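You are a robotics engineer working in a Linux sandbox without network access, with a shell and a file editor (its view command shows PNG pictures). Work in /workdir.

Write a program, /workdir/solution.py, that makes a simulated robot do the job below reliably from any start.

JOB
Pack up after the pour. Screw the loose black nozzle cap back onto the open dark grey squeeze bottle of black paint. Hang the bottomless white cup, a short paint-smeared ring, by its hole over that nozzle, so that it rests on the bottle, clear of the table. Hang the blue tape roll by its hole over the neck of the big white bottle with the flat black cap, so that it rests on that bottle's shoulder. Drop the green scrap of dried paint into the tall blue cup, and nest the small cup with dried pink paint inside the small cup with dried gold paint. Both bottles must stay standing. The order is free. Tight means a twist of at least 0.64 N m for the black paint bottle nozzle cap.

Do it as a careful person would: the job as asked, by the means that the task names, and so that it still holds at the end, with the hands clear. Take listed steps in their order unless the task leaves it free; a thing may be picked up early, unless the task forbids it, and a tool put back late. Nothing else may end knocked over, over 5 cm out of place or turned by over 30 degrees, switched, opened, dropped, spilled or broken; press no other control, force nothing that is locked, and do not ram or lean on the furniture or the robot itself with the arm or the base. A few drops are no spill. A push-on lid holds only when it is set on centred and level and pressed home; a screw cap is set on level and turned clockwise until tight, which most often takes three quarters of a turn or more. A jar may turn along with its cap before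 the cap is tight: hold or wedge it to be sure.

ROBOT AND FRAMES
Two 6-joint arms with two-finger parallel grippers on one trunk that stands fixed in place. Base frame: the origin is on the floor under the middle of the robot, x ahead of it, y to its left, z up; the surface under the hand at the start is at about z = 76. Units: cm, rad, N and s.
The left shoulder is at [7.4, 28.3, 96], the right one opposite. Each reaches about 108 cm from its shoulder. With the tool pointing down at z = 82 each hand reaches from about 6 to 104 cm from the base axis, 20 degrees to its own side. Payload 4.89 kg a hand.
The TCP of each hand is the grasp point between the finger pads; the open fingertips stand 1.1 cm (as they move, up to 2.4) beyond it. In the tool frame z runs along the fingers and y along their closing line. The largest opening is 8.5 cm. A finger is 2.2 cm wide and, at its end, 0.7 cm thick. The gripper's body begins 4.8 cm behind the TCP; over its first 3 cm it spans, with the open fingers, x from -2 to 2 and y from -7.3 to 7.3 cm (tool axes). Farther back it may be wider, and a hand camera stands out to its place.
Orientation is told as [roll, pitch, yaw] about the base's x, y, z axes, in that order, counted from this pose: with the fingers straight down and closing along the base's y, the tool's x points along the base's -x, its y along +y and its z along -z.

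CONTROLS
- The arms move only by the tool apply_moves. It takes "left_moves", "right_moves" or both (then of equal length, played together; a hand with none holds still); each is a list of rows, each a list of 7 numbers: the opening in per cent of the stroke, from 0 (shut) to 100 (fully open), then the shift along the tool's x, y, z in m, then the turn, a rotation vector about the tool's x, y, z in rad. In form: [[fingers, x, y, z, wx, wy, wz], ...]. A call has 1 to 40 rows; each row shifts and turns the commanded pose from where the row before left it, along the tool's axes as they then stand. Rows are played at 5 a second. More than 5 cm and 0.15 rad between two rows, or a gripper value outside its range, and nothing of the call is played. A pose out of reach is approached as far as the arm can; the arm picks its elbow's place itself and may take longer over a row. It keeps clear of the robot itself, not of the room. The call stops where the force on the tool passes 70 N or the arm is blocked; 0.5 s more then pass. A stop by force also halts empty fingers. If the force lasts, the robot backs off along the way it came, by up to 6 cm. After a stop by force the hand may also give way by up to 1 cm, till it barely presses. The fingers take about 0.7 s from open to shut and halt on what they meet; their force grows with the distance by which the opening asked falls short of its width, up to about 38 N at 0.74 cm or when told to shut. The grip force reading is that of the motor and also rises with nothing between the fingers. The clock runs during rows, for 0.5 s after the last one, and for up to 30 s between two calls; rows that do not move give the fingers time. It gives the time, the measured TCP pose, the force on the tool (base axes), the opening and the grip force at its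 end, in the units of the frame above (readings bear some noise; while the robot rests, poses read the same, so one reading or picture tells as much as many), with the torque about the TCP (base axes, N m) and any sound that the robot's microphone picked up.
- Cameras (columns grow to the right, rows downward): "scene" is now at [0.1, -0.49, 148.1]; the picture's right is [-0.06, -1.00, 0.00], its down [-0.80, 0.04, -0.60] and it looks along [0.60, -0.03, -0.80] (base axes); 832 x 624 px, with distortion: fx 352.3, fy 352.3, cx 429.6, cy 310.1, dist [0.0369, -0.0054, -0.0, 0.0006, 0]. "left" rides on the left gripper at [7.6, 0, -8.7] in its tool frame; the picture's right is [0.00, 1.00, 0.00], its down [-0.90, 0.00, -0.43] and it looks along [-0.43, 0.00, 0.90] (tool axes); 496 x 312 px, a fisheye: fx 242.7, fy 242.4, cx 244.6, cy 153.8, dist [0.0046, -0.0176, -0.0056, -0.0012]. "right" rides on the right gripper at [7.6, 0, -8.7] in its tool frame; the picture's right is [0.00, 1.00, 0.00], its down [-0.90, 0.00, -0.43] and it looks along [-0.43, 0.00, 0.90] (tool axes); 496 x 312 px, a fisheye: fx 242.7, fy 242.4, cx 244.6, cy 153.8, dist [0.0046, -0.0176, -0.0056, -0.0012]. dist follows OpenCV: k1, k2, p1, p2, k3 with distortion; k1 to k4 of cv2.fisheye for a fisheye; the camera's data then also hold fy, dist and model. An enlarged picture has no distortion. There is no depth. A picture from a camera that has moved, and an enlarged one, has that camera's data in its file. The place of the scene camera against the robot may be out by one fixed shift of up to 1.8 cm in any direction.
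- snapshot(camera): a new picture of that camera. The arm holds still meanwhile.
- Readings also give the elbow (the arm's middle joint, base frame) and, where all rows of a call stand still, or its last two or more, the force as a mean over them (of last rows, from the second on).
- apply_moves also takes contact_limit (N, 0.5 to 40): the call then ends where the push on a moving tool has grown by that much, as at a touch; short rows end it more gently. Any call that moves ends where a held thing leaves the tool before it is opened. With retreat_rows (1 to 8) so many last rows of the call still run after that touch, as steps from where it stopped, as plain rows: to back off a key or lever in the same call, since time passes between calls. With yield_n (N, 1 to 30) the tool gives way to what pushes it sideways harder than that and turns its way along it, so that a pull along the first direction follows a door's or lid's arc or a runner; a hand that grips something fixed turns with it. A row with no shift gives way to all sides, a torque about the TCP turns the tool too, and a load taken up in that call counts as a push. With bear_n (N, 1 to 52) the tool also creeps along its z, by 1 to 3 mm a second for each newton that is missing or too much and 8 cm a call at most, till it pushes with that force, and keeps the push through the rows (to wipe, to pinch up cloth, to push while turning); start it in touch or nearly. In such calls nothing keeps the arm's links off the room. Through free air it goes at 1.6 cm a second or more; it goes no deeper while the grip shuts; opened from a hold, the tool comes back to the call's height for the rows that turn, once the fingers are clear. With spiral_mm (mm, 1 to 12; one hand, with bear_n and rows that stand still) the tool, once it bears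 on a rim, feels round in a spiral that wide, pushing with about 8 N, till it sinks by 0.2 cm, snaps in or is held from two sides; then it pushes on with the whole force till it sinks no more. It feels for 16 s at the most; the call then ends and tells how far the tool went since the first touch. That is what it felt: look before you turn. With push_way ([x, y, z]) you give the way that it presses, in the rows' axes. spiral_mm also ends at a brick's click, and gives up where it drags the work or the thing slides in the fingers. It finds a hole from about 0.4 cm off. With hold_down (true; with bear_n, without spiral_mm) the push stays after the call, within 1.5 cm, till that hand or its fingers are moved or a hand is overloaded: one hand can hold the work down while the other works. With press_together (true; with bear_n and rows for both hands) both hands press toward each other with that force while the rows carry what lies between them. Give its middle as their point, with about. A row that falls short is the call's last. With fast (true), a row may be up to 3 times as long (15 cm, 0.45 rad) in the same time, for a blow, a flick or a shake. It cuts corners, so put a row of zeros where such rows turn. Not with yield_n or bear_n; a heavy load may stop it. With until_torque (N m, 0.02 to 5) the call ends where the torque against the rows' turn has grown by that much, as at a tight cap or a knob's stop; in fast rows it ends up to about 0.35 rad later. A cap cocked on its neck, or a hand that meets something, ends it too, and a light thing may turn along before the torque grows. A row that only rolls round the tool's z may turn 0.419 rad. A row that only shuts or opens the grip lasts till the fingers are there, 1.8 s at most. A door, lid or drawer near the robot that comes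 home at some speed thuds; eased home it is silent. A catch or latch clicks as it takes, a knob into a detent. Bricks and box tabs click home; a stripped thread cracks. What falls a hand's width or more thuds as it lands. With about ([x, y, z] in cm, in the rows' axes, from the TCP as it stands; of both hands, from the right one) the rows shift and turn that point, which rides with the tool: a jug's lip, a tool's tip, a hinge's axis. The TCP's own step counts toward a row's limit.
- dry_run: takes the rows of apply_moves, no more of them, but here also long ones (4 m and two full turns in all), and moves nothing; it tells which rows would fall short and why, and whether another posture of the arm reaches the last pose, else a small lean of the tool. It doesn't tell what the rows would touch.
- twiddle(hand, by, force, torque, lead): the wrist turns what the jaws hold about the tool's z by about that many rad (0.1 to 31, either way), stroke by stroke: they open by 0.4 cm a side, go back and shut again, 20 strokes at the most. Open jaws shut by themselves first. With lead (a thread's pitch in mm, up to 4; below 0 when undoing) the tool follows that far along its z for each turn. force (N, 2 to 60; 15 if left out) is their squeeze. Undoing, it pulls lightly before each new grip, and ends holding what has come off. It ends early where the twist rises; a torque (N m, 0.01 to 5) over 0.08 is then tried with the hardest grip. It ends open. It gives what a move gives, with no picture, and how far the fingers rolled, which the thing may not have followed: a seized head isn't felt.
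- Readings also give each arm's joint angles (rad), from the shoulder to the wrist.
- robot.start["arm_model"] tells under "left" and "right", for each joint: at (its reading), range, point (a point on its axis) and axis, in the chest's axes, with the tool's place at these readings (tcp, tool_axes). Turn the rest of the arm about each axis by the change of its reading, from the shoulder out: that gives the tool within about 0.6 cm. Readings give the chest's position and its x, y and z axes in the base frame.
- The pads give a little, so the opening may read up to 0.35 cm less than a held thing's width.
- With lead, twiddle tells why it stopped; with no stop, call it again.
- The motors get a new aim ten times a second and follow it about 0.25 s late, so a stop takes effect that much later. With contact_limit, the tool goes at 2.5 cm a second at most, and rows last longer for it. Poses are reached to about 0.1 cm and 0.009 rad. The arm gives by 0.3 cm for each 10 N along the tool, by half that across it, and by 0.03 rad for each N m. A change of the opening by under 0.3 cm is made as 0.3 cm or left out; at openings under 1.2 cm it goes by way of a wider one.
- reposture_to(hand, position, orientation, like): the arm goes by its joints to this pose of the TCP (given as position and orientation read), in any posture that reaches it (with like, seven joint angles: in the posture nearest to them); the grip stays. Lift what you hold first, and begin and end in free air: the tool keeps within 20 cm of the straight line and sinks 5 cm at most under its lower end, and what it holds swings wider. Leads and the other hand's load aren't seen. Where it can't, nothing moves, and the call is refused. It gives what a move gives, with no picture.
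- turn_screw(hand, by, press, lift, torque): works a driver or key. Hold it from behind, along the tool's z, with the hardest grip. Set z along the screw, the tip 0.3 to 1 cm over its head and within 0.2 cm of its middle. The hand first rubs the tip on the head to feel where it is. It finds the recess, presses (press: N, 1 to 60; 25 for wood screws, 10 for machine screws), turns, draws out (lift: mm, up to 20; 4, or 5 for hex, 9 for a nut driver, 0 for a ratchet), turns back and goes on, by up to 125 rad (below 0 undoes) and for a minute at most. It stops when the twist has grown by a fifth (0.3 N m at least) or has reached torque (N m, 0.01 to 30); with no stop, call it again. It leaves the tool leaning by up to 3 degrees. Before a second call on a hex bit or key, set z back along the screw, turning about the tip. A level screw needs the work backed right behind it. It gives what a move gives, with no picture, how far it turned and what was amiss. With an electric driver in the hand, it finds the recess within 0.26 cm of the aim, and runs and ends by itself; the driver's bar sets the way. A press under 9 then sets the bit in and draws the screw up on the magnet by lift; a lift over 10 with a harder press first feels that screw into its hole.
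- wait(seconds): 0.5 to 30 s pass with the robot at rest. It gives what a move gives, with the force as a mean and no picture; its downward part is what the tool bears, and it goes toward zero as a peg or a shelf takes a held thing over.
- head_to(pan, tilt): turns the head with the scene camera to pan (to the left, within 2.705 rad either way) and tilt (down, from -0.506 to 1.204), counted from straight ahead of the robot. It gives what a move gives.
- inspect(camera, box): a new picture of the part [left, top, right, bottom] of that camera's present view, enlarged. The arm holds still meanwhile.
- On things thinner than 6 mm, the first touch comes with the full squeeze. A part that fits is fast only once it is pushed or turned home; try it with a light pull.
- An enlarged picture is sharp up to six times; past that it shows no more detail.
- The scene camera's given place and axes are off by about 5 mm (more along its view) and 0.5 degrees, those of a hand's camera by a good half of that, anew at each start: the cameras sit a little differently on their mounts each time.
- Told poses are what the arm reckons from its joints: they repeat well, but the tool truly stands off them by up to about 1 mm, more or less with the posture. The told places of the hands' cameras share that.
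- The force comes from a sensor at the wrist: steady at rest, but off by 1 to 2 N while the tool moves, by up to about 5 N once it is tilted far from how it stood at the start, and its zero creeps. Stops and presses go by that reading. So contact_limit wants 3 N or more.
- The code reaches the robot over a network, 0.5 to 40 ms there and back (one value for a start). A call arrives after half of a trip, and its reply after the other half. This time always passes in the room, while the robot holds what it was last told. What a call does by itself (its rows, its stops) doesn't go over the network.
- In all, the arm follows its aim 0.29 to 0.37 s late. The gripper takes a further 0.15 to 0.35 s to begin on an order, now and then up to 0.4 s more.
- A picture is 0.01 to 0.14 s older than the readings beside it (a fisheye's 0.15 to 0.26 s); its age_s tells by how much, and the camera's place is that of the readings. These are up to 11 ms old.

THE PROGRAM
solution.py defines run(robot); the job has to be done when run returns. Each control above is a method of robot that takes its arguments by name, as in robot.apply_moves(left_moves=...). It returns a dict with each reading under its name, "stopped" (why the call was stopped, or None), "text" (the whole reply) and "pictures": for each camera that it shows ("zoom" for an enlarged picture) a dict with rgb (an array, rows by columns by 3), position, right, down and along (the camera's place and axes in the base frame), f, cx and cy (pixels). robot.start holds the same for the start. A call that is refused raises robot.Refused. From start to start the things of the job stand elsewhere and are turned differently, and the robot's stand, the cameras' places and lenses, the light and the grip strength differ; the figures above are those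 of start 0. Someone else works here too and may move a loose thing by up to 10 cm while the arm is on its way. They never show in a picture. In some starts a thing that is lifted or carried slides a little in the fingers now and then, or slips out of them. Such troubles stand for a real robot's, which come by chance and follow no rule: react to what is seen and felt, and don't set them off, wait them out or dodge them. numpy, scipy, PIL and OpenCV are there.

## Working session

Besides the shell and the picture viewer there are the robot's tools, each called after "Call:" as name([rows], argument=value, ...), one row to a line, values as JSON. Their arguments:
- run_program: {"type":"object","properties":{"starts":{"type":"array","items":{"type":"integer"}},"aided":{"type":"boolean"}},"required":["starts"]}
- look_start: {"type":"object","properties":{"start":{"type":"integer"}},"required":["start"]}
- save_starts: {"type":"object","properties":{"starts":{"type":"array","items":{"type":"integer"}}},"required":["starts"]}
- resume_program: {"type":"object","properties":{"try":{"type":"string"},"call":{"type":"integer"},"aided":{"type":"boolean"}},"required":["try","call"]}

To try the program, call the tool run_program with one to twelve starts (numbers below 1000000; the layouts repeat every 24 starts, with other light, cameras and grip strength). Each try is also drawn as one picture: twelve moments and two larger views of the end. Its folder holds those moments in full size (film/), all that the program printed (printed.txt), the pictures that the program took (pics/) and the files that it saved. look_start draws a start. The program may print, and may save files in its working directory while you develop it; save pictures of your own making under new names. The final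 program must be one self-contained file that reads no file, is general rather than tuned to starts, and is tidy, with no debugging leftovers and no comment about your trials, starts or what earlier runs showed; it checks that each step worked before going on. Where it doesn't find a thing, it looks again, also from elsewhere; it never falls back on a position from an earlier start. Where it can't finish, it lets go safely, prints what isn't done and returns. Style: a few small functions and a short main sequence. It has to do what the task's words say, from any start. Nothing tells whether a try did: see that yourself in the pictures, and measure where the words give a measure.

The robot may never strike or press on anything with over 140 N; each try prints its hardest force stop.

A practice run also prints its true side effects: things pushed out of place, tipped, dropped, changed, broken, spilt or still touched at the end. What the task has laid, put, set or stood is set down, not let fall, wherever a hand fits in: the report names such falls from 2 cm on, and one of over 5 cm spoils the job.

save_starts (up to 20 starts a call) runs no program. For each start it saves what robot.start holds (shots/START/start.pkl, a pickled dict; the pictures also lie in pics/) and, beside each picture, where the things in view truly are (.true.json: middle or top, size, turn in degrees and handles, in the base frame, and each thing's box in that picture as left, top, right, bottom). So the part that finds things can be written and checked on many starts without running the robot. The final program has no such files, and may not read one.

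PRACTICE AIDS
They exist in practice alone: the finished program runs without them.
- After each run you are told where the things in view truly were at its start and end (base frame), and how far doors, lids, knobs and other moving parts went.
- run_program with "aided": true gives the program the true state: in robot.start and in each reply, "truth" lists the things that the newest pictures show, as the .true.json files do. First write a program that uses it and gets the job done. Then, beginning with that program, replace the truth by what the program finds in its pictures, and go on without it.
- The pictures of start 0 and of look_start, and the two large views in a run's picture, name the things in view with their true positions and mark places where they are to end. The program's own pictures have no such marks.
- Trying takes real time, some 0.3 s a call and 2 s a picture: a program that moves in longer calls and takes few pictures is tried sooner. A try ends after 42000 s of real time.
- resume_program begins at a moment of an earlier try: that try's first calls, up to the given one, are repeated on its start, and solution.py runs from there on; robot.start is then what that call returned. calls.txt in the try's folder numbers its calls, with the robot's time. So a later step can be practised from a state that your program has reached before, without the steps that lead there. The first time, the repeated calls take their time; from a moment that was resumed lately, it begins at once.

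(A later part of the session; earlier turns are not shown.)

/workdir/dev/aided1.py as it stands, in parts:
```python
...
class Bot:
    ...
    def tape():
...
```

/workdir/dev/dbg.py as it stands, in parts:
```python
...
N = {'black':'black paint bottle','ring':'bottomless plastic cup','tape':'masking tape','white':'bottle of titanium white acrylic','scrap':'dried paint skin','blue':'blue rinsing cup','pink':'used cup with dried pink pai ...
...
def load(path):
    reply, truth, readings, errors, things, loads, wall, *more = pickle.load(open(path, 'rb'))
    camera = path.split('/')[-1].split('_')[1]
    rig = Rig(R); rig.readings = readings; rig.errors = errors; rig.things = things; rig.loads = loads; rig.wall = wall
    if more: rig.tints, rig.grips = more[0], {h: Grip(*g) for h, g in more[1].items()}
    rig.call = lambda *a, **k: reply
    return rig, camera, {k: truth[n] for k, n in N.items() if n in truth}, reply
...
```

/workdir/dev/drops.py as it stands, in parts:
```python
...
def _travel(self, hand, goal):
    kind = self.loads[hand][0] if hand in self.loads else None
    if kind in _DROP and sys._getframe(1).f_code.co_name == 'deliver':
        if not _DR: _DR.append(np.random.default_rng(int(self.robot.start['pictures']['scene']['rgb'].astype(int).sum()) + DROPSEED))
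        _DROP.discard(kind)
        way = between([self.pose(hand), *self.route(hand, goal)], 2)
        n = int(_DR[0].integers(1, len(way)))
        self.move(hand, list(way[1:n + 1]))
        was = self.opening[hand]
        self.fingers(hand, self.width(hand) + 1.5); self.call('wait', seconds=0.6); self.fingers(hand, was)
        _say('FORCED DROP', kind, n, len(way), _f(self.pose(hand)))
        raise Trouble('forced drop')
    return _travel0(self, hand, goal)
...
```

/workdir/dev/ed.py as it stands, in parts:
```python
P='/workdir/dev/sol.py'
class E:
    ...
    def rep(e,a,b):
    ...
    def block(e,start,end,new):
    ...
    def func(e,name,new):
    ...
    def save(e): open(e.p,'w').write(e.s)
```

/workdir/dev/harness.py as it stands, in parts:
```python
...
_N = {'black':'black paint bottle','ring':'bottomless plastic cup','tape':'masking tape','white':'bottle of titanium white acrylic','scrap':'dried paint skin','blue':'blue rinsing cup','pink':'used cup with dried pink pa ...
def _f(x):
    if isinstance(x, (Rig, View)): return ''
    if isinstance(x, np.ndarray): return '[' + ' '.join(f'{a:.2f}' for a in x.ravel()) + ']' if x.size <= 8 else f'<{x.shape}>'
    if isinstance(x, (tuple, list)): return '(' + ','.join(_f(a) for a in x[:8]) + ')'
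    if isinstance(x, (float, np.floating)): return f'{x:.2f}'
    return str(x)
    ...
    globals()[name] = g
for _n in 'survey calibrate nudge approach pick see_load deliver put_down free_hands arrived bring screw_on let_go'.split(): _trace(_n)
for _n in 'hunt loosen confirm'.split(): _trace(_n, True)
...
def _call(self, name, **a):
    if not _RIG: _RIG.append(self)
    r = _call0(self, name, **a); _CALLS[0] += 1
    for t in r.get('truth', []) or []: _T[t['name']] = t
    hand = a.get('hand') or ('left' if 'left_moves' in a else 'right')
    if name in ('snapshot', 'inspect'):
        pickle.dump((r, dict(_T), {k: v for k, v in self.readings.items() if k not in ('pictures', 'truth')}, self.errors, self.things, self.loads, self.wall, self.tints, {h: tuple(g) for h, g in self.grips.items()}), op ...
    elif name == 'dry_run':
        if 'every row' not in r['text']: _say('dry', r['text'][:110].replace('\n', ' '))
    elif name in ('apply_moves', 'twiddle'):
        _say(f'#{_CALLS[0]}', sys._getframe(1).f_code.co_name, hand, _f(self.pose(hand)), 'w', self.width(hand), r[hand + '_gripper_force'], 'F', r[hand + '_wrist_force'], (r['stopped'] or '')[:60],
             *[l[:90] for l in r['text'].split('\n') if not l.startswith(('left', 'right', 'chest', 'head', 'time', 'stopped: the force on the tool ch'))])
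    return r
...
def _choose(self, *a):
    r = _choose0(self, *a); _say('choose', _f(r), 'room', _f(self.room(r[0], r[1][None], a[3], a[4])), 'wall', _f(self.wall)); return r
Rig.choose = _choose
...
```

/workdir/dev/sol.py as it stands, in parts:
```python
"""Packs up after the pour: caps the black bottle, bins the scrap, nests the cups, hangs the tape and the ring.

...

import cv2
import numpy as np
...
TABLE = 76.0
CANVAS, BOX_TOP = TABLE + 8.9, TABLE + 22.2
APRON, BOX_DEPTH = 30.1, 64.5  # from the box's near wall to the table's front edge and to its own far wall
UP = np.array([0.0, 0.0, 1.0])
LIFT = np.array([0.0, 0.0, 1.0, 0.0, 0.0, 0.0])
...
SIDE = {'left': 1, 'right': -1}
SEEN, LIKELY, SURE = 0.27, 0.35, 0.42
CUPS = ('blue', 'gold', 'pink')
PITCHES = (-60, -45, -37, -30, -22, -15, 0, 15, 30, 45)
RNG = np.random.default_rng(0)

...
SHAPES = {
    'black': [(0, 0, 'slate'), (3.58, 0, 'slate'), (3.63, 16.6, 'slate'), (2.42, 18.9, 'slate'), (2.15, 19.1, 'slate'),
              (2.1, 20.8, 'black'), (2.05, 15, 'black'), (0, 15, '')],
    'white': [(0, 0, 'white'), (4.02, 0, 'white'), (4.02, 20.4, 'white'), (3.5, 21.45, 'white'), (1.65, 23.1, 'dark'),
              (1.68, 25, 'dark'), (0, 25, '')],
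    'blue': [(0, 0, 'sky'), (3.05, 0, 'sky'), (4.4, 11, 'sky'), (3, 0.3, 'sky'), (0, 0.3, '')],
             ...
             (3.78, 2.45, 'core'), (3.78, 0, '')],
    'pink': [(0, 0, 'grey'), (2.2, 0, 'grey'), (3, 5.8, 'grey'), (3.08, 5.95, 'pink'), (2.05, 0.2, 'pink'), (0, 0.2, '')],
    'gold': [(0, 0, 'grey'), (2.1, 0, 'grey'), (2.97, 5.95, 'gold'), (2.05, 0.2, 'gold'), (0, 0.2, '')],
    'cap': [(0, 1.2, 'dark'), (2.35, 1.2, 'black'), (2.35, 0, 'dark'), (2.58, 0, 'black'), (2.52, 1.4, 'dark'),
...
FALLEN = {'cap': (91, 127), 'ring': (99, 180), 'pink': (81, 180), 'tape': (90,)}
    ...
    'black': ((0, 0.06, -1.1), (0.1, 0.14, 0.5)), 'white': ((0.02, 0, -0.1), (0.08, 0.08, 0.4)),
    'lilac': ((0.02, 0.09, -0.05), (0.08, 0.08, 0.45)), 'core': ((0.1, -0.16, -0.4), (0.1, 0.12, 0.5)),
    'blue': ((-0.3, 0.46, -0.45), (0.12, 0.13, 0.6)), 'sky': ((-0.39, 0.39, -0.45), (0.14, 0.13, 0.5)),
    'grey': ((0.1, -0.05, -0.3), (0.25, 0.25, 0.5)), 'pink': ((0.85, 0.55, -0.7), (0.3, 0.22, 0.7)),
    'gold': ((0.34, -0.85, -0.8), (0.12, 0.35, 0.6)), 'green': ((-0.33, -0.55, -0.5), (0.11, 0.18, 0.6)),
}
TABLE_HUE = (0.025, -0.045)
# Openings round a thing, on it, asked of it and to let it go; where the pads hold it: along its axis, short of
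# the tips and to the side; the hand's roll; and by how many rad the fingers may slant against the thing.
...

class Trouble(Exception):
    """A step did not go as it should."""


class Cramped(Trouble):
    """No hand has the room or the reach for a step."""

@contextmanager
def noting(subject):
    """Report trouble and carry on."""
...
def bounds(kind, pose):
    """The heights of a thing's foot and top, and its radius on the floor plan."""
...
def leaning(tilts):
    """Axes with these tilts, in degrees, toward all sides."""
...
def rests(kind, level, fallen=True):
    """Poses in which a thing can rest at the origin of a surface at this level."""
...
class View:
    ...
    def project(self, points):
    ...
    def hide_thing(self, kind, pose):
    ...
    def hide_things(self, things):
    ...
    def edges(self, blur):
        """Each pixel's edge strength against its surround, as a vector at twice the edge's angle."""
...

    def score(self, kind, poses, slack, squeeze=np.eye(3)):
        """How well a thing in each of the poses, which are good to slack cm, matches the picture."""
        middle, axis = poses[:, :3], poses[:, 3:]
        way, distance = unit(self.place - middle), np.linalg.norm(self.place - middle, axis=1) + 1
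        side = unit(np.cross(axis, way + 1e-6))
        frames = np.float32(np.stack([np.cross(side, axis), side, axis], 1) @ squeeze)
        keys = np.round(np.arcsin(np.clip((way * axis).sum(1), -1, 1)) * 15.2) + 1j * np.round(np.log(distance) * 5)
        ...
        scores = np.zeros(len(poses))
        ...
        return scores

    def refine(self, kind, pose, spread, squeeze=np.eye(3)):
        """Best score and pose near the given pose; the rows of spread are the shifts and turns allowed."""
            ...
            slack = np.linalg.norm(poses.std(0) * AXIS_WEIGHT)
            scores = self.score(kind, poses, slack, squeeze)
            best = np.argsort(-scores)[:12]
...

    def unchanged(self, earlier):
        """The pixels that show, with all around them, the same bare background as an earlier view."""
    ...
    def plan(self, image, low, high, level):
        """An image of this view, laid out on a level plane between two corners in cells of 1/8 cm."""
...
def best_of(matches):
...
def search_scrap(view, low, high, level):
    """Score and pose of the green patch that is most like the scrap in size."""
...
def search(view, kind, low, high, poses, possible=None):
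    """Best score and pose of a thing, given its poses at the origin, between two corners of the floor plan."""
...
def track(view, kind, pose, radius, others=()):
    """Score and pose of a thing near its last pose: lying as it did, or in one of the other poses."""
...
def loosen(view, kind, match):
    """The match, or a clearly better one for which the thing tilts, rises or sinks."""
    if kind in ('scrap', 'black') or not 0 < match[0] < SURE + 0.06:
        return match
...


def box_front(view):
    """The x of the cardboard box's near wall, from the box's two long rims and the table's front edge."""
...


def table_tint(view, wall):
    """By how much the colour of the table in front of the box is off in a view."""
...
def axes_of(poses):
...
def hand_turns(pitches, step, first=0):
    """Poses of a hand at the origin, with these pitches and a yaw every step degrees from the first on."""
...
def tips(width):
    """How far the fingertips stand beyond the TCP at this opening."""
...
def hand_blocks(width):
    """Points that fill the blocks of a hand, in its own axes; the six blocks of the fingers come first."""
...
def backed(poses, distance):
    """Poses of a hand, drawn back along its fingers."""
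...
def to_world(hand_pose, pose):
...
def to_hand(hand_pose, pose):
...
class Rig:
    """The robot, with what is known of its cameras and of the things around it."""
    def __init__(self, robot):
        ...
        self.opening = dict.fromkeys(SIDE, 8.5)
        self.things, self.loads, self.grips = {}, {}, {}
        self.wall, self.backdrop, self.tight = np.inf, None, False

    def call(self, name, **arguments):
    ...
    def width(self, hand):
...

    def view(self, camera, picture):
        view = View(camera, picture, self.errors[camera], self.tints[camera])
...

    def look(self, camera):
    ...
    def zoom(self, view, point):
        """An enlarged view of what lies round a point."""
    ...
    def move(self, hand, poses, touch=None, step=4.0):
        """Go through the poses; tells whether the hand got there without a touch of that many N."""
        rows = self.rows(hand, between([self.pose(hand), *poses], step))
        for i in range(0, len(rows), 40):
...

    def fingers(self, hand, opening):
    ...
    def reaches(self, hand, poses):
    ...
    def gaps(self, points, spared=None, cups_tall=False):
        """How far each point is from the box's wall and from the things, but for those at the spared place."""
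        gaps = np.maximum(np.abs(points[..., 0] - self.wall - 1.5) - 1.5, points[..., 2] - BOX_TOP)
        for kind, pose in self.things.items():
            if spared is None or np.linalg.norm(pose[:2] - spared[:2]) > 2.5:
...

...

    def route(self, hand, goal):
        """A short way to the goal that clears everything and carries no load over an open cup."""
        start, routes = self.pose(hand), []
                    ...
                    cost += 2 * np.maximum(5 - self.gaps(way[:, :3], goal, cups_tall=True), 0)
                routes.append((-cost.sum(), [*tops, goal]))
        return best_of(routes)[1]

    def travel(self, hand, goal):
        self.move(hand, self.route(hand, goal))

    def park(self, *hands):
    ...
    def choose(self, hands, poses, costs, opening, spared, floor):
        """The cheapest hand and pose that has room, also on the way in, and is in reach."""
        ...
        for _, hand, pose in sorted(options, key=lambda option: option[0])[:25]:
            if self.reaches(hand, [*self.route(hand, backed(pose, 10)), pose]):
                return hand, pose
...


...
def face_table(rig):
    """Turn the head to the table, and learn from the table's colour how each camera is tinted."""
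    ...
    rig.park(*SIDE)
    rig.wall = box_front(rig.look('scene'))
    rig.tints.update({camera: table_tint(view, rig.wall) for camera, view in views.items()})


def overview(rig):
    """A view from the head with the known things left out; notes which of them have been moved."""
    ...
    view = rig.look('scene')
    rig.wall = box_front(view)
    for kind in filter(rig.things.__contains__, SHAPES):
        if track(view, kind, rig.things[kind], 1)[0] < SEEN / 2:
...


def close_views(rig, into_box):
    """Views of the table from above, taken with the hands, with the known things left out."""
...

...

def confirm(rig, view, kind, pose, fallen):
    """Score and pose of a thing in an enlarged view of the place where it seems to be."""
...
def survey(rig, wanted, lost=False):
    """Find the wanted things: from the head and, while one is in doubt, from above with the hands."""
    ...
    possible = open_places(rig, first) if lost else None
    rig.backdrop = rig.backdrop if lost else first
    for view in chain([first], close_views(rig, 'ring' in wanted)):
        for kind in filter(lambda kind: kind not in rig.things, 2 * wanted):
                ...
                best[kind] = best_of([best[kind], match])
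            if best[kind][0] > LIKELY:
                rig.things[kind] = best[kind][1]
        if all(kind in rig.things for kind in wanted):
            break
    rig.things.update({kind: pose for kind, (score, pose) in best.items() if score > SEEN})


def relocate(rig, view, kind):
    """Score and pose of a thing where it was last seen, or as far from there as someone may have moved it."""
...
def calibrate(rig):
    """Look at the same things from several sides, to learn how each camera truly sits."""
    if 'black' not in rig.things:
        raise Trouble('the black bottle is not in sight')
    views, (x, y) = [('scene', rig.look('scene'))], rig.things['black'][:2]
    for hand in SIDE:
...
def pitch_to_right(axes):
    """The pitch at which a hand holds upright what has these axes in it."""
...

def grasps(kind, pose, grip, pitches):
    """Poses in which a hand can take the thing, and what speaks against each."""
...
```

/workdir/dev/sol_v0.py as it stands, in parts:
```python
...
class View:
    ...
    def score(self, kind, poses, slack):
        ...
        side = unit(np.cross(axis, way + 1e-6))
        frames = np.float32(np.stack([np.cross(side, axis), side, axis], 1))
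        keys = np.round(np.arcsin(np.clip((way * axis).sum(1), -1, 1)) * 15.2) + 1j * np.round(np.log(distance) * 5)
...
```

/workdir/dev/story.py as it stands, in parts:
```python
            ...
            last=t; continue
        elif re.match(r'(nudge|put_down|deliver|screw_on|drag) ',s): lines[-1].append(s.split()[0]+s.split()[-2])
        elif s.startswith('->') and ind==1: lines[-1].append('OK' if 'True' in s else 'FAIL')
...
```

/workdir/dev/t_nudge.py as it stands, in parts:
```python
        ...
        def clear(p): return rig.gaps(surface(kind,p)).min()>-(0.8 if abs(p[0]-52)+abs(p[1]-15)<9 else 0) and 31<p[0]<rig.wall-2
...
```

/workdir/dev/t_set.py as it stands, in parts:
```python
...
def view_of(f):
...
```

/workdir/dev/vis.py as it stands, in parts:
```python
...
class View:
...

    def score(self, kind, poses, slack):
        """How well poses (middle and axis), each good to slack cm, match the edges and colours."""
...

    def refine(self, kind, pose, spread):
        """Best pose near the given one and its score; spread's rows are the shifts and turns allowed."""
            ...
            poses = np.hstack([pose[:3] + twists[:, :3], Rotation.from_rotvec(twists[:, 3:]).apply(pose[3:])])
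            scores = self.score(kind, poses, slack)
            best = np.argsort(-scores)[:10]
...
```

```bash
cd /workdir && cat > /tmp/edit1.py <<'EOF'
import sys; sys.path.insert(0,'/workdir/dev')
from ed import E
e=E()
e.block('"""Packs up','import cv2','''"""Packs up after the pour: nests the cups, bins the scrap, caps the black bottle, hangs the ring and the tape.

Lengths are in cm. A thing's pose is its middle and its axis; a hand's pose is its place and roll, pitch, yaw.
"""
from collections import namedtuple
from contextlib import contextmanager, suppress
from functools import lru_cache
from itertools import chain

''')
e.rep("""APRON, BOX_DEPTH = 30.1, 64.5  # from the box's near wall to the table's front edge and to its own far wall
""","""# Counted from the box's near wall and the table's left edge: the table's front, the box's middle and its half sizes.
APRON, BOX_MIDDLE, BOX_HALF = 30.1, np.array([32.25, -45.5]), np.array([32.25, 36.5])
""")
e.rep("""CUPS = ('blue', 'gold', 'pink')
PITCHES = (-60, -45, -37, -30, -22, -15, 0, 15, 30, 45)
""","""CUPS, TALL = ('blue', 'gold', 'pink'), ('black', 'white', 'blue')
PITCHES = (0, 15, 30, 45, 60, -15, -22, -30, -37, -45, -52, -60)
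""")
e.rep("""    'pink': [(0, 0, 'grey'), (2.2, 0, 'grey'), (3, 5.8, 'grey'), (3.08, 5.95, 'pink'), (2.05, 0.2, 'pink'), (0, 0.2, '')],
""","""    'pink': [(0, 0, 'rosy'), (2.2, 0, 'rosy'), (3, 5.8, 'rosy'), (3.08, 5.95, 'pink'), (2.05, 0.2, 'pink'),
             (0, 0.2, '')],
""")
e.rep("'lilac': ((0.02, 0.09, -0.05), (0.08, 0.08, 0.45))","'lilac': ((0.02, 0.08, 0.05), (0.1, 0.09, 0.36))")
e.rep("""(0.11, 0.18, 0.6)),
}""","""(0.11, 0.18, 0.6)),
    'rosy': ((0.22, 0.1, -0.1), (0.26, 0.2, 0.38)),
}""")
e.block("# Openings round a thing","\n\nclass Trouble",'''# Openings round a thing, on it, asked of it (None: by feel) and to let it go; where the pads hold it, along its axis
# and short of the tips; by how many rad the fingers may slant against it; for a grip on a wall, how far from the axis
# that is and how the hand rolls; and the hand's pitches in degrees, the usual one first.
Grip = namedtuple('Grip', 'wide width tight release along depth slant aside roll pitches', defaults=(0, 0, PITCHES))
GRIPS = {
    'pink': Grip(3, 0.6, 0, 1.5, 2.1, 0.8, 0.55, 2.65, 0.14),
    'scrap': Grip(6.6, 4.2, 3.9, 5.4, 0, 0.6, 0.3),
    'cap': Grip(7.2, 5.1, 0, 6.5, -1.3, 0.7, 2),
    'ring': Grip(3, 0.6, 0, 1.5, 0.7, 0.85, 0.6, 2.85, -0.14),
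    'tape': Grip(4.5, 1.95, 0, 2.6, 0.4, 0.85, 0.8, 4.7),
    'black': Grip(7.2, 4.5, 0, 6.5, 9.8, 0.8, 0.1),
    'white': Grip(6, 3.4, 0, 5.5, 11.8, 0.8, 0.1),
    'blue': Grip(3, 0.6, 0, 1.5, 4.5, 0.8, 0.1, 4.05, 0.12),
}
BOTTLE_GRIP = Grip(8.5, 7.1, 6.4, 8.5, 1.8, 0.8, 1, pitches=(-65, -55))
SCREW_GRIP = GRIPS['cap']._replace(pitches=(0,))
PINCH = Grip(8.5, 2, None, 8.5, 0, 1.2, 3.2)
# What a thing goes on or into, the height of its middle there, the play in that height, and how far the
# hand moves on to see past it.
Goal = namedtuple('Goal', 'base height play ahead')
GOALS = {
    'pink': Goal('gold', 5, 0.8, 3), 'scrap': Goal('blue', 10.5, 2, 4), 'cap': Goal('black', 22, 0.45, 3),
    'ring': Goal('cap', 20, 2.1, 3), 'tape': Goal('white', 21.9, 1.9, 0),
}
''')
e.rep('''@contextmanager
def noting''','''class Things(dict):
    """The poses of the things that have been found."""

    def __missing__(self, kind):
        raise Trouble(f'the {kind} is not in sight')


@contextmanager
def noting''')
e.rep("if kind in ('scrap', 'black') or not","if kind not in FALLEN or not")
e.func('box_front','''
def table_marks(view):
    """The x of the box's near wall, from its long rims and the table's front edge; the y of the table's left edge."""
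    lines = [(-APRON, TABLE, 1), (0, BOX_TOP, 1), (2 * BOX_HALF[0], BOX_TOP, 4)]
    strength = sum(view.plan(view.edges(blur)[..., 0], (40 + x, -20), (80 + x, 20), z).mean(1)[:300]
                   for x, z, blur in lines)
    if strength.max() < 0.5:
        raise Trouble('the table with the cardboard box is not in sight')
    wall = 40 + strength.argmax() / 8
    light = np.median(view.plan(view.colour[..., 2], (wall - 24, 25), (wall - 2, 80), TABLE), 0)
    return np.array([wall, 25.5 + (light[:-8] - light[8:]).argmax() / 8])
''')
e.func('between','''
def between(poses, step, turn=0.14, sink=np.inf):
    """The way through the poses in steps no longer than step cm, turn rad and, downward, sink cm."""
    way = [poses[0]]
    for a, b in zip(poses, poses[1:]):
        count = int(max(np.linalg.norm((b - a)[:3]) / step, np.abs(b - a)[3:].sum() / turn, (a - b)[2] / sink)) + 1
        way += list(np.linspace(a, b, count + 1)[1:])
    return np.array(way)
''')
e.rep("""        self.things, self.loads, self.grips = {}, {}, {}
        self.wall, self.backdrop, self.tight = np.inf, None, False
""","""        self.things, self.homes, self.loads, self.grips = Things(), {}, {}, {}
        self.marks, self.backdrop, self.blanks, self.tight = np.array([1000, 0]), None, [], False
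""")
e.rep("between([self.pose(hand), *poses], step))","between([self.pose(hand), *poses], step, sink=2))")
e.rep("""        \"\"\"How far each point is from the box's wall and from the things, but for those at the spared place.\"\"\"
        gaps = np.maximum(np.abs(points[..., 0] - self.wall - 1.5) - 1.5, points[..., 2] - BOX_TOP)
""","""        \"\"\"How far each point is from the box, the canvas in it and the things, but for those at the spared place.\"\"\"
        off = points[..., :2] - self.marks - BOX_MIDDLE
        walls = np.maximum(self.marks[0] - points[..., 0], (BOX_HALF - 1.5 - np.abs(off)).min(-1))
        canvas = np.linalg.norm(off, axis=-1) - 17.5
        gaps = np.minimum(np.maximum(walls, points[..., 2] - BOX_TOP), np.maximum(canvas, points[..., 2] - CANVAS))
""")
e.rep('''    def route(self, hand, goal):
        """A short way to the goal that clears everything and carries no load over an open cup."""''','''    def routes(self, hand, goal):
        """Ways to the goal, best first: short, clear of everything, and with no load over an open cup."""''')
e.rep("""                routes.append((-cost.sum(), [*tops, goal]))
        return best_of(routes)[1]

    def travel(self, hand, goal):
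        self.move(hand, self.route(hand, goal))
""","""                routes.append((cost.sum(), [*tops, goal]))
        routes.sort(key=lambda route: route[0])
        return [way for cost, way in routes if cost < routes[0][0] + 70]

    def travel(self, hand, goal):
        routes = self.routes(hand, goal)
        self.move(hand, next((way for way in routes if self.reaches(hand, way)), routes[0]))
""")
e.rep("[*self.route(hand, backed(pose, 10)), pose]","[*self.routes(hand, backed(pose, 10))[0], pose]")
e.rep("""    rig.wall = box_front(rig.look('scene'))
    rig.tints.update({camera: table_tint(view, rig.wall)""","""    rig.marks = table_marks(rig.look('scene'))
    rig.tints.update({camera: table_tint(view, rig.marks[0])""")
e.rep("    rig.wall = box_front(view)\n","    rig.marks = table_marks(view)\n")
e.block("def close_views","def confirm",'''def look_down(rig, place):
    """A view from the nearer hand, held open over a place."""
    hand = 'left' if place[1] > 0 else 'right'
    rig.park(*set(SIDE) - {hand})
    rig.opening[hand] = 8.5
    rig.travel(hand, np.r_[place, 0, 0, 0])
    return rig.look(hand)


def close_views(rig, into_box):
    """Views of the table from above, with the known things left out."""
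    for place in [(12, -35), (12, -57)] * into_box + [(-2, -28), (-2, -50), (-2, -70), (-18, -72), (-18, -22)]:
        view = look_down(rig, np.r_[rig.marks + place, TABLE + 34])
        view.hide_things(rig.things)
        yield view


def open_places(rig, view):
    """A test for free places where a lost thing may lie: changed since the backdrop, or hidden from the head."""
    bare, wall = view.unchanged(rig.backdrop), rig.marks[0]

    def possible(places):
        u, v = np.int32(view.project(places))
        way = places - view.place
        walled = (places[:, 0] > wall) & (view.place[2] + way[:, 2] / way[:, 0] * (wall - view.place[0]) < BOX_TOP + 1)
        free = rig.gaps(places) > 0.5
        for blank in rig.blanks:
            free &= np.linalg.norm(places - blank, axis=1) > 3
        return free & (walled | (bare[v.clip(0, len(bare) - 1), u.clip(0, bare.shape[1] - 1)] == 0))
    return possible


def hunt(rig, view, kind, possible):
    """Score and pose of a thing: standing anywhere or, given a test of places, also fallen there."""
    fallen = possible is not None
    areas = [((-APRON, -140 if fallen else -110), (-2, 0), TABLE)] if fallen or kind != 'ring' else []
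    if kind == 'ring':
        areas.append((BOX_MIDDLE - 20, BOX_MIDDLE + 20, CANVAS))
        areas += [(BOX_MIDDLE - BOX_HALF + 2, BOX_MIDDLE + BOX_HALF - 2, TABLE + 0.6)] * fallen
    return best_of(search(view, kind, rig.marks + low, rig.marks + high, rests(kind, level, fallen), possible)
                   for low, high, level in areas)


''')
e.rep("""            if best[kind][0] > LIKELY:
""","""            if best[kind][0] > (SURE + 0.04 if lost else LIKELY):
""")
e.rep("""    if 'black' not in rig.things:
        raise Trouble('the black bottle is not in sight')
    views, (x""","""    views, (x""")
e.block("def grasps(",None,'''def seat(rig, kind):
    """The pose of a thing that is where it belongs."""
    return np.r_[rig.things[GOALS[kind].base][:2], TABLE + GOALS[kind].height, UP]


def grasps(kind, pose, grip):
    """Poses in which a hand can take the thing, and what speaks against each."""
    axis = np.cross(pose[3:], UP) if kind == 'scrap' else pose[3:]
    poses = hand_turns(grip.pitches, 15, np.arctan2(axis[1], axis[0]) if abs(axis[2]) < 0.98 else 0)
    poses[:, 3] = grip.roll
    axes = axes_of(poses)
    slant = (poses[:, 4] if kind == 'scrap' else pitch_to_right(axis @ axes)) - poses[0, 4]
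    back = tips(grip.width) - grip.depth - 0.6 * np.sin(slant[:, None]) ** 2
    poses[:, :3] = pose[:3] + grip.along * pose[3:] - grip.aside * axes[..., 1] - back * axes[..., 2]
    lowest = (poses[:, None, :3] + hand_blocks(grip.width)[0] @ axes.transpose(0, 2, 1))[..., 2].min(1)
    poses[:, 2] += np.maximum(bounds(kind, pose)[0] + 0.05 - lowest, 0)
    skew = np.abs(axes[..., 1] @ axis) / (1.01 if grip is PINCH else 0.28)
    costs = 3 * skew ** 2 + 4 * np.abs(slant) / grip.slant + 3 * np.maximum(-0.8 - slant, 0)
    return poses, np.where((skew < 1) & (np.abs(slant) < grip.slant), costs, np.inf)


def plan_grasp(rig, kind, hands, grips):
    """The first of the grips for which there is room, with its hand and that hand's pose."""
    pose = rig.things[kind]
    for grip in grips:
        with suppress(Cramped):
            return grip, *rig.choose(hands, *grasps(kind, pose, grip), grip.wide, pose, bounds(kind, pose)[0])
    raise Cramped(f'no hand gets at the {kind}')


def approach(rig, kind, hands, grips):
    """Bring an open hand round a thing, looking again on the way in; tells which hand."""
    for _ in range(5):
        pose = rig.things[kind]
        grip, hand, grasp = plan_grasp(rig, kind, hands, grips)
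        rig.park(*set(hands) - {hand})
        rig.grips[hand], rig.opening[hand] = grip, grip.wide
        rig.travel(hand, backed(grasp, 10))
        for back, least in ((4, SEEN), (0, 0.8 * SEEN), (0, 0.6 * SEEN)):
            view = rig.look(hand)
            score, seen = loosen(view, kind, relocate(rig, view, kind))
            if score < least:
                break
            shift, turned = seen[:3] - rig.things[kind][:3], abs(seen[3:] @ pose[3:]) < 0.97
            rig.things[kind], grasp = seen, grasp + np.r_[shift, 0, 0, 0]
            if turned or np.linalg.norm(shift) > (1.2 if back else 0.7):
                break
            if not rig.move(hand, [backed(grasp, back)], 4, 0.5):
                break
        else:
            return hand
        short = (grasp - rig.pose(hand))[:3] @ axes_of(grasp)[:, 2]
        rig.move(hand, [backed(rig.pose(hand), max(10 - short, 0))])
        if score < least:
            rig.blanks.append(pose[:3])
            raise Trouble(f'lost sight of the {kind}')
    raise Trouble(f'could not get round the {kind}')


def squeeze(rig, hand):
    """Shut the fingers as far as the grip asks, or step by step till they hold."""
    if rig.grips[hand].tight is not None:
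        return rig.fingers(hand, rig.grips[hand].tight)
    for opening in np.arange(7, 0.9, -0.35):
        rig.fingers(hand, opening)
        if rig.force(hand) > 5 and rig.width(hand) > opening + 0.1:
            break


def holds(rig, hand):
    return hand in rig.loads and rig.width(hand) > rig.grips[hand].width / 4 and rig.force(hand) > 0.9


def pick(rig, kind):
    """Take a thing and lift it, the capped bottle by its cap; tells in which hand."""
    if kind == 'black' and rig.tight:
        hand = approach(rig, 'cap', SIDE, [SCREW_GRIP])
        rig.things[kind][:2] = rig.things.pop('cap')[:2]
    else:
        hand = approach(rig, kind, SIDE, [GRIPS[kind]] + [PINCH] * (kind not in TALL))
    squeeze(rig, hand)
    rig.loads[hand] = kind, to_hand(rig.pose(hand), rig.things.pop(kind))
    if not holds(rig, hand):
        raise Trouble(f'the fingers missed the {kind}')
    rig.move(hand, [rig.pose(hand) + (2 if kind in TALL else 6) * LIFT], step=2)
    return hand


def see_load(rig, hand):
    """Measure how the load sits in the fingers; returns the view with the load left out."""
    view, (kind, held), axes = rig.look(hand), rig.loads[hand], axes_of(rig.pose(hand)).T
    pose = to_world(rig.pose(hand), held)
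    if kind == 'scrap':
        score, pose = track(view, kind, pose, 1)
    else:
        spread = np.block([[axes * [[0.5], [0.1], [0.5]], 0 * axes], [0 * axes, axes * [[0.03], [0.15], [0.03]]]])
        fits = [view.refine(kind, pose, size * spread) for size in (0.2, 0.5, 1, 1, 1.5, 2)]
        score, pose = max(fits, key=lambda fit: fit[0] - 0.04 * np.linalg.norm(fit[1][:3] - pose[:3]))
    if score < SEEN:
        raise Trouble(f'the {kind} is not seen in the fingers')
    rig.loads[hand] = kind, to_hand(rig.pose(hand), pose)
    view.hide_thing(kind, pose)
    return view


def load_pitch(rig, hand):
    """The pitch at which the hand holds its load upright."""
    kind, held = rig.loads[hand]
    return 0 if kind == 'scrap' else pitch_to_right(held[3:])


def placings(rig, hand, middle, yaws, steepest=0.8):
    """Poses of the hand that bring its load's middle there, as upright as the steepest pitch allows."""
    pitch = np.clip(load_pitch(rig, hand), -steepest, steepest)
    poses = np.array([(0, 0, 0, rig.grips[hand].roll, pitch, yaw) for yaw in yaws])
    poses[:, :3] = middle - axes_of(poses) @ rig.loads[hand][1][:3]
    return poses


def unload(rig, hand):
    """Note the load as being where the hand has it now; a tall one as standing there."""
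    kind, held = rig.loads.pop(hand)
    rig.things[kind] = to_world(rig.pose(hand), held)
    if kind in TALL:
        rig.things[kind][2:] = rests(kind, TABLE)[0, 2:]
    if kind == 'black' and rig.tight:
        rig.things['cap'] = seat(rig, 'cap')


def let_go(rig, hand):
    unload(rig, hand)
    rig.fingers(hand, min(rig.grips[hand].release, rig.width(hand) + 2))
    rig.move(hand, [rig.pose(hand) + 8 * LIFT], step=2)


def deliver(rig, hand):
    """Set the load on or into the thing where it belongs."""
    kind = rig.loads[hand][0]
    goal = GOALS[kind]
    for _ in range(5):
        base = rig.things[goal.base]
        poses = placings(rig, hand, seat(rig, kind)[:3], np.radians(range(0, 360, 15)))
        pose = rig.choose([hand], poses, 0 * poses[:, 0], rig.grips[hand].release, base, TABLE)[1]
        rig.travel(hand, pose + 8 * LIFT + goal.ahead * np.array([np.cos(pose[5]), np.sin(pose[5]), 0, 0, 0, 0]))
        score, seen = relocate(rig, see_load(rig, hand), goal.base)
        if score < SEEN:
            raise Trouble(f'lost sight of the {goal.base}')
        rig.things[goal.base] = seen
        if np.linalg.norm(seen[:2] - base[:2]) > 1.5:
            continue
        pose = placings(rig, hand, seat(rig, kind)[:3], [pose[5]])[0]
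        rig.move(hand, [pose + 7 * LIFT], step=2)
        if rig.move(hand, [pose + 1.6 * LIFT], 3, 0.5):
            rig.move(hand, [pose], 3, 0.3)
        if rig.pose(hand)[2] < pose[2] + goal.play:
            return let_go(rig, hand)
        rig.move(hand, [pose + 8 * LIFT], step=2)
    raise Trouble(f'the {kind} would not go down')


def free_spots(rig, hand):
    """The best spots of the table for the load, with their costs: near, uncrowded, and left by nothing."""
    spots = np.array([(*rig.marks - (back, aside), 0) for back in (23, 18, 13) for aside in range(9, 112, 4)])
    costs = 0.04 * np.linalg.norm((spots - rig.pose(hand)[:3])[:, :2], axis=1)
    costs -= np.minimum(rig.gaps(spots), np.minimum(spots[:, 0] - rig.marks[0] + APRON + 1, 10))
    for home in rig.homes.values():
        costs -= 0.5 * np.minimum(np.linalg.norm((spots - home[:3])[:, :2], axis=1), 22)
    return [(spots[i], costs[i]) for i in np.argsort(costs)[:20]]


def put_down(rig, hand, spots=None):
    """Set the load on the table: a tall one unturned, another as upright as can be, else with its top toward the robot."""
    kind, held = rig.loads[hand]
    yaws, poses, costs = [rig.pose(hand)[5]] if kind in TALL else np.radians(range(0, 360, 30)), [], []
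    for steepest in {min(abs(load_pitch(rig, hand)), limit) for limit in (0.8, 1.05, 1.3)}:
        turns = placings(rig, hand, 0, yaws, steepest)
        turns[:, 2] += TABLE - bounds(kind, to_world(turns[0], held))[0]
        axes = axes_of(turns) @ held[3:] * (kind != 'scrap')
        for spot, cost in spots or free_spots(rig, hand):
            poses.append(turns + np.r_[spot[:2], 0, 0, 0, 0])
            costs.append(cost + 2 * axes[:, 0] + 8 * np.arccos(axes[:, 2].clip(-1, 1)))
    pose = rig.choose([hand], np.vstack(poses), np.concatenate(costs), rig.grips[hand].release, None, TABLE)[1]
    rig.travel(hand, pose + (2 if kind in TALL else 4) * LIFT)
    rig.move(hand, [pose - 0.2 * LIFT], 3, 0.3)
    let_go(rig, hand)


def set_aside(rig, kind):
    """Move the tall neighbour that hems a thing in most, and note where it belongs."""
    place = rig.things[kind]
    movable = [other for other in TALL if other not in rig.homes and not (other == 'black' and 'ring' in rig.done)]
    distances = [np.linalg.norm((rig.things[other] - place)[:2] * [0.5, 1]) for other in movable]
    if min(distances, default=np.inf) > 18 or place[0] > rig.marks[0] or place[2] > CANVAS:
        raise Trouble(f'no room can be made round the {kind}')
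    other = movable[np.argmin(distances)]
    rig.homes[other] = rig.things[other].copy()
    put_down(rig, pick(rig, other))


def put_back(rig):
    """Return what has been set aside."""
    for kind, home in reversed(list(rig.homes.items())):
        if np.linalg.norm(rig.things[kind] - home) > 2:
            put_down(rig, pick(rig, kind), [(home, 0)])
        del rig.homes[kind]


def free_hands(rig):
    """After trouble: set down what is still held, open the hands and draw them back."""
    rig.call('wait', seconds=1.5)
    for hand in sorted(SIDE, key=lambda hand: -rig.pose(hand)[2]):
        with noting('putting the load on free table'):
            if holds(rig, hand):
                rig.move(hand, [rig.pose(hand) + 3 * LIFT], step=2)
                put_down(rig, hand)
        with noting('lowering the load'):
            if holds(rig, hand):
                rig.move(hand, [rig.pose(hand) + (TABLE + 2 - rig.pose(hand)[2]) * LIFT], 3, 0.5)
        if hand in rig.loads:
            unload(rig, hand)
        with noting(f'drawing the {hand} hand back'):
            if rig.pose(hand)[2] < TABLE + 33:
                rig.fingers(hand, rig.width(hand) + 2)
                rig.move(hand, [backed(rig.pose(hand), 8)], 5, 0.5)
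        with noting(f'parking the {hand} hand'):
            rig.park(hand)


def twist(rig):
    """Hold the bottle with the right hand and turn the cap tight with the left; undo one that has jammed askew."""
    approach(rig, 'black', ['right'], [BOTTLE_GRIP])
    squeeze(rig, 'right')
    rig.things['cap'] = seat(rig, 'cap')
    approach(rig, 'cap', ['left'], [SCREW_GRIP])
    way = -1 if rig.tight else 1
    reply = rig.call('twiddle', hand='left', by=12 * way, force=20, torque=0.85 + rig.tight, lead=3 * way)
    rig.tight = way > 0 and 'torque asked for' in reply['text']
    for hand in SIDE:
        rig.fingers(hand, 8.5)
        rig.move(hand, [backed(rig.pose(hand), 10)], step=2)
        rig.park(hand)


# ---------------------------------------------------------------- the job

def in_place(rig, kind):
    pose, play = rig.things[kind], GOALS[kind].play
    return np.linalg.norm((pose - seat(rig, kind))[:3]) < play + 0.3 and abs(pose[5]) > np.cos(play / 3.5)


def seat_views(rig, kind):
    """Views of the place where a thing belongs: from the head, unless it is in a cup, and from above."""
    view, goal = overview(rig), GOALS[kind]
    if goal.base not in CUPS:
        yield rig.zoom(view, seat(rig, kind)[:3])
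    yield look_down(rig, seat(rig, kind)[:3] + [goal.ahead + 2, 0, 14])


def arrived(rig, kind):
    """Look whether a thing is where it belongs; if it sits askew there, note how."""
    rig.things.pop(kind, None)
    best = SEEN, None
    for view in seat_views(rig, kind):
        pose = seat(rig, kind)
        if kind == 'scrap':
            return search_scrap(view, pose[:2], pose[:2], TABLE + 1.2)[0] > SEEN / 2
        match = track(view, kind, pose, GOALS[kind].play)
        if match[0] < LIKELY:
            askew = [(0, 0, pose[2] + rise, *axis) for rise in (0.7, 2, 3.3) for axis in leaning((20, 40, 60))]
            askew = loosen(view, kind, track(view, kind, pose, 2, askew))
            match = askew if askew[0] > max(match[0] + 0.1, LIKELY) else match
        if match[0] > best[0]:
            best, rig.things[kind] = match, match[1]
            if in_place(rig, kind):
                return True
    return False


def take(rig, kind):
    """Pick a thing up, making room round it where needed; tells in which hand."""
    while True:
        with suppress(Cramped):
            return pick(rig, kind)
        set_aside(rig, kind)


def advance(rig, kind, lost):
    """Take the next step with a thing: to where it belongs, or first to where it stands upright and free."""
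    if kind == 'cap' and (rig.tight or lost and kind in rig.things and in_place(rig, kind)):
        return twist(rig)
    if not lost or kind not in rig.things:
        survey(rig, [kind], lost)
    hand = take(rig, kind)
    if rig.homes or rig.grips[hand] is PINCH or abs(load_pitch(rig, hand)) > min(0.7 * GOALS[kind].play, 0.82):
        put_down(rig, hand)
        return put_back(rig)
    return deliver(rig, hand)


def bring(rig, kind):
    """Do one part of the job, over again after trouble; tells whether it is done."""
    for attempt in range(10):
        try:
            advance(rig, kind, attempt > 0)
        except Trouble as trouble:
            print(f'Trouble with the {kind}: {trouble}.')
            if kind not in rig.things and not rig.loads:
                rig.blanks.clear()
            free_hands(rig)
        if arrived(rig, kind) and (rig.tight or kind != 'cap'):
            return True
    return False


def run(robot):
    rig = Rig(robot)
    with noting('the job'):
        face_table(rig)
        survey(rig, [kind for kind in SHAPES if kind not in ('ring', 'scrap')])
        calibrate(rig)
        for kind, goal in GOALS.items():
            with noting(f'the {kind}'):
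                if (goal.base in rig.done or goal.base not in GOALS) and bring(rig, kind):
                    rig.done.append(kind)
                put_back(rig)
    free_hands(rig)
    undone = [kind for kind in GOALS if kind not in rig.done] + [f'putting the {kind} back' for kind in rig.homes]
    print('Not done: ' + ', '.join(undone) if undone else 'All done.')
''')
e.rep("""        self.marks, self.backdrop, self.blanks, self.tight = np.array([1000, 0]), None, [], False
""","""        self.marks, self.backdrop, self.blanks = np.array([1000, 0]), None, []
        self.done, self.tight = [], False
""")
e.rep("""    def view(self, camera, picture):""","""    def force(self, hand):
        return self.readings[hand + '_gripper_force']

    def view(self, camera, picture):""")
e.rep("def score(self, kind, poses, slack, squeeze=np.eye(3)):","def score(self, kind, poses, slack):")
e.rep("side, axis], 1) @ squeeze)","side, axis], 1))")
e.rep("def refine(self, kind, pose, spread, squeeze=np.eye(3)):","def refine(self, kind, pose, spread):")
e.rep("self.score(kind, poses, slack, squeeze)","self.score(kind, poses, slack)")
e.save()
EOF
python3 /tmp/edit1.py && python3 -m pyflakes dev/sol.py 2>/dev/null; grep -n "rig.wall\|self.wall\|box_front\|BOX_DEPTH\|\.route(" dev/sol.py; wc -l dev/sol.py
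```

```text
1083 dev/sol.py
```

```bash
cd /workdir && cat > /tmp/edit2.py <<'EOF'
import sys; sys.path.insert(0,'/workdir/dev')
from ed import E
e=E()
e.rep('''class Things(dict):''','''class Missing(Trouble):
    """A thing that is needed has not been found."""


class Things(dict):''')
e.rep("raise Trouble(f'the {kind} is not in sight')","raise Missing(f'the {kind} is not in sight')")
e.rep("(-18, -72), (-18, -22)]","(-16, -72), (-16, -27)]")
e.rep("""    rig.backdrop = rig.backdrop if lost else first
""","")
e.rep("""    rig.things.update({kind: pose for kind, (score, pose) in best.items() if score > SEEN})
""","""    rig.things.update({kind: pose for kind, (score, pose) in best.items() if score > SEEN})
    if not lost and any(kind in rig.things for kind in wanted):
        rig.backdrop = first
""")
e.rep("""    way = -1 if rig.tight else 1
    reply = rig.call('twiddle', hand='left', by=12 * way, force=20, torque=0.85 + rig.tight, lead=3 * way)
    rig.tight = way > 0 and 'torque asked for' in reply['text']
""","""    if rig.tight:
        rig.call('twiddle', hand='left', by=-8, force=20, torque=2, lead=-3)
        rig.tight = False
    else:
        reply = rig.call('twiddle', hand='left', by=12, force=20, torque=0.85, lead=3)
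        rig.tight = 'torque asked for' in reply['text']
""")
e.rep("(rig.tight or lost and kind in rig.things and in_place(rig, kind))","(rig.tight or kind in rig.things and in_place(rig, kind))")
e.func('bring','''
def bring(rig, kind):
    """Do one part of the job, over again after trouble; tells whether it is done."""
    rig.blanks = []
    for attempt in range(10):
        try:
            advance(rig, kind, attempt > 0)
        except Missing:
            if attempt and not rig.blanks:
                raise
            rig.blanks = []
            free_hands(rig)
        except Trouble as trouble:
            print(f'Trouble with the {kind}: {trouble}.')
            free_hands(rig)
        if arrived(rig, kind) and (rig.tight or kind != 'cap'):
            return True
    return False
''')
e.rep("""            with noting(f'the {kind}'):
                if (goal.base in rig.done or goal.base not in GOALS) and bring(rig, kind):
                    rig.done.append(kind)
                put_back(rig)
    free_hands(rig)
""","""            with noting(f'the {kind}'):
                if (goal.base in rig.done or goal.base not in GOALS) and bring(rig, kind):
                    rig.done.append(kind)
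            with noting('putting things back'):
                put_back(rig)
            free_hands(rig)
""")
e.rep("""    rig.call('wait', seconds=1.5)
    for hand in sorted""","""    rig.call('wait', seconds=1)
    for hand in sorted""")
e.save()
e=E('/workdir/dev/harness.py')
e.rep("'survey calibrate nudge approach pick see_load deliver put_down free_hands arrived bring screw_on let_go'","'survey calibrate set_aside put_back approach pick see_load deliver put_down free_hands arrived bring twist let_go'")
e.rep("self.loads, self.wall, self.tints","self.loads, self.marks, self.tints")
e.rep("self.errors, self.things,","self.errors, dict(self.things),")
e.rep("'wall', _f(self.wall)","'marks', _f(self.marks)")
e.rep("def _f(x):\n","def _f(x):\n    if isinstance(x, Grip): return 'PINCH' if x is PINCH else f'g{x.wide}'\n")
e.save()
e=E('/workdir/dev/dbg.py')
e.rep("rig.things = things; rig.loads = loads; rig.wall = wall","rig.things = Things(things); rig.loads = loads\n    rig.marks = wall if np.ndim(wall) else np.array([wall, truth[N['black']]['centre'][1] + 47.3])")
e.rep("rig.tints, rig.grips = more[0], {h: Grip(*g) for h, g in more[1].items()}","rig.tints, rig.grips = more[0], {h: Grip(*g) for h, g in more[1].items()}")
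e.save()
e=E('/workdir/dev/drops.py')
e.rep("*self.route(hand, goal)]","*self.routes(hand, goal)[0]]")
e.save()
e=E('/workdir/dev/story.py')
e.rep("(nudge|put_down|deliver|screw_on|drag) ","(nudge|put_down|deliver|screw_on|twist|set_aside) ")
e.save()
EOF
python3 /tmp/edit2.py; cat > /tmp/t.py <<'EOF'
import sys,pickle; sys.path.insert(0,'dev')
from t_set import *
out=[]
for d in sorted(glob.glob('runs/02[034]_*')):
    fs=sorted(glob.glob(d+'/c*_scene_overview.pkl'))
    for f in fs[1:4:2]:
        rig,v,T,r=view_of(f); out.append(table_marks(v)-pickle.load(open(fs[0],'rb'))[1][N['black']]['centre'][:2])
out=np.array(out); print(out.mean(0),out.std(0),out.min(0),out.max(0))
EOF
python3 /tmp/t.py
```

```text
[12.02822581 46.83669355] [0.11319088 0.14651308] [11.875 46.5  ] [12.25 47.25]
```

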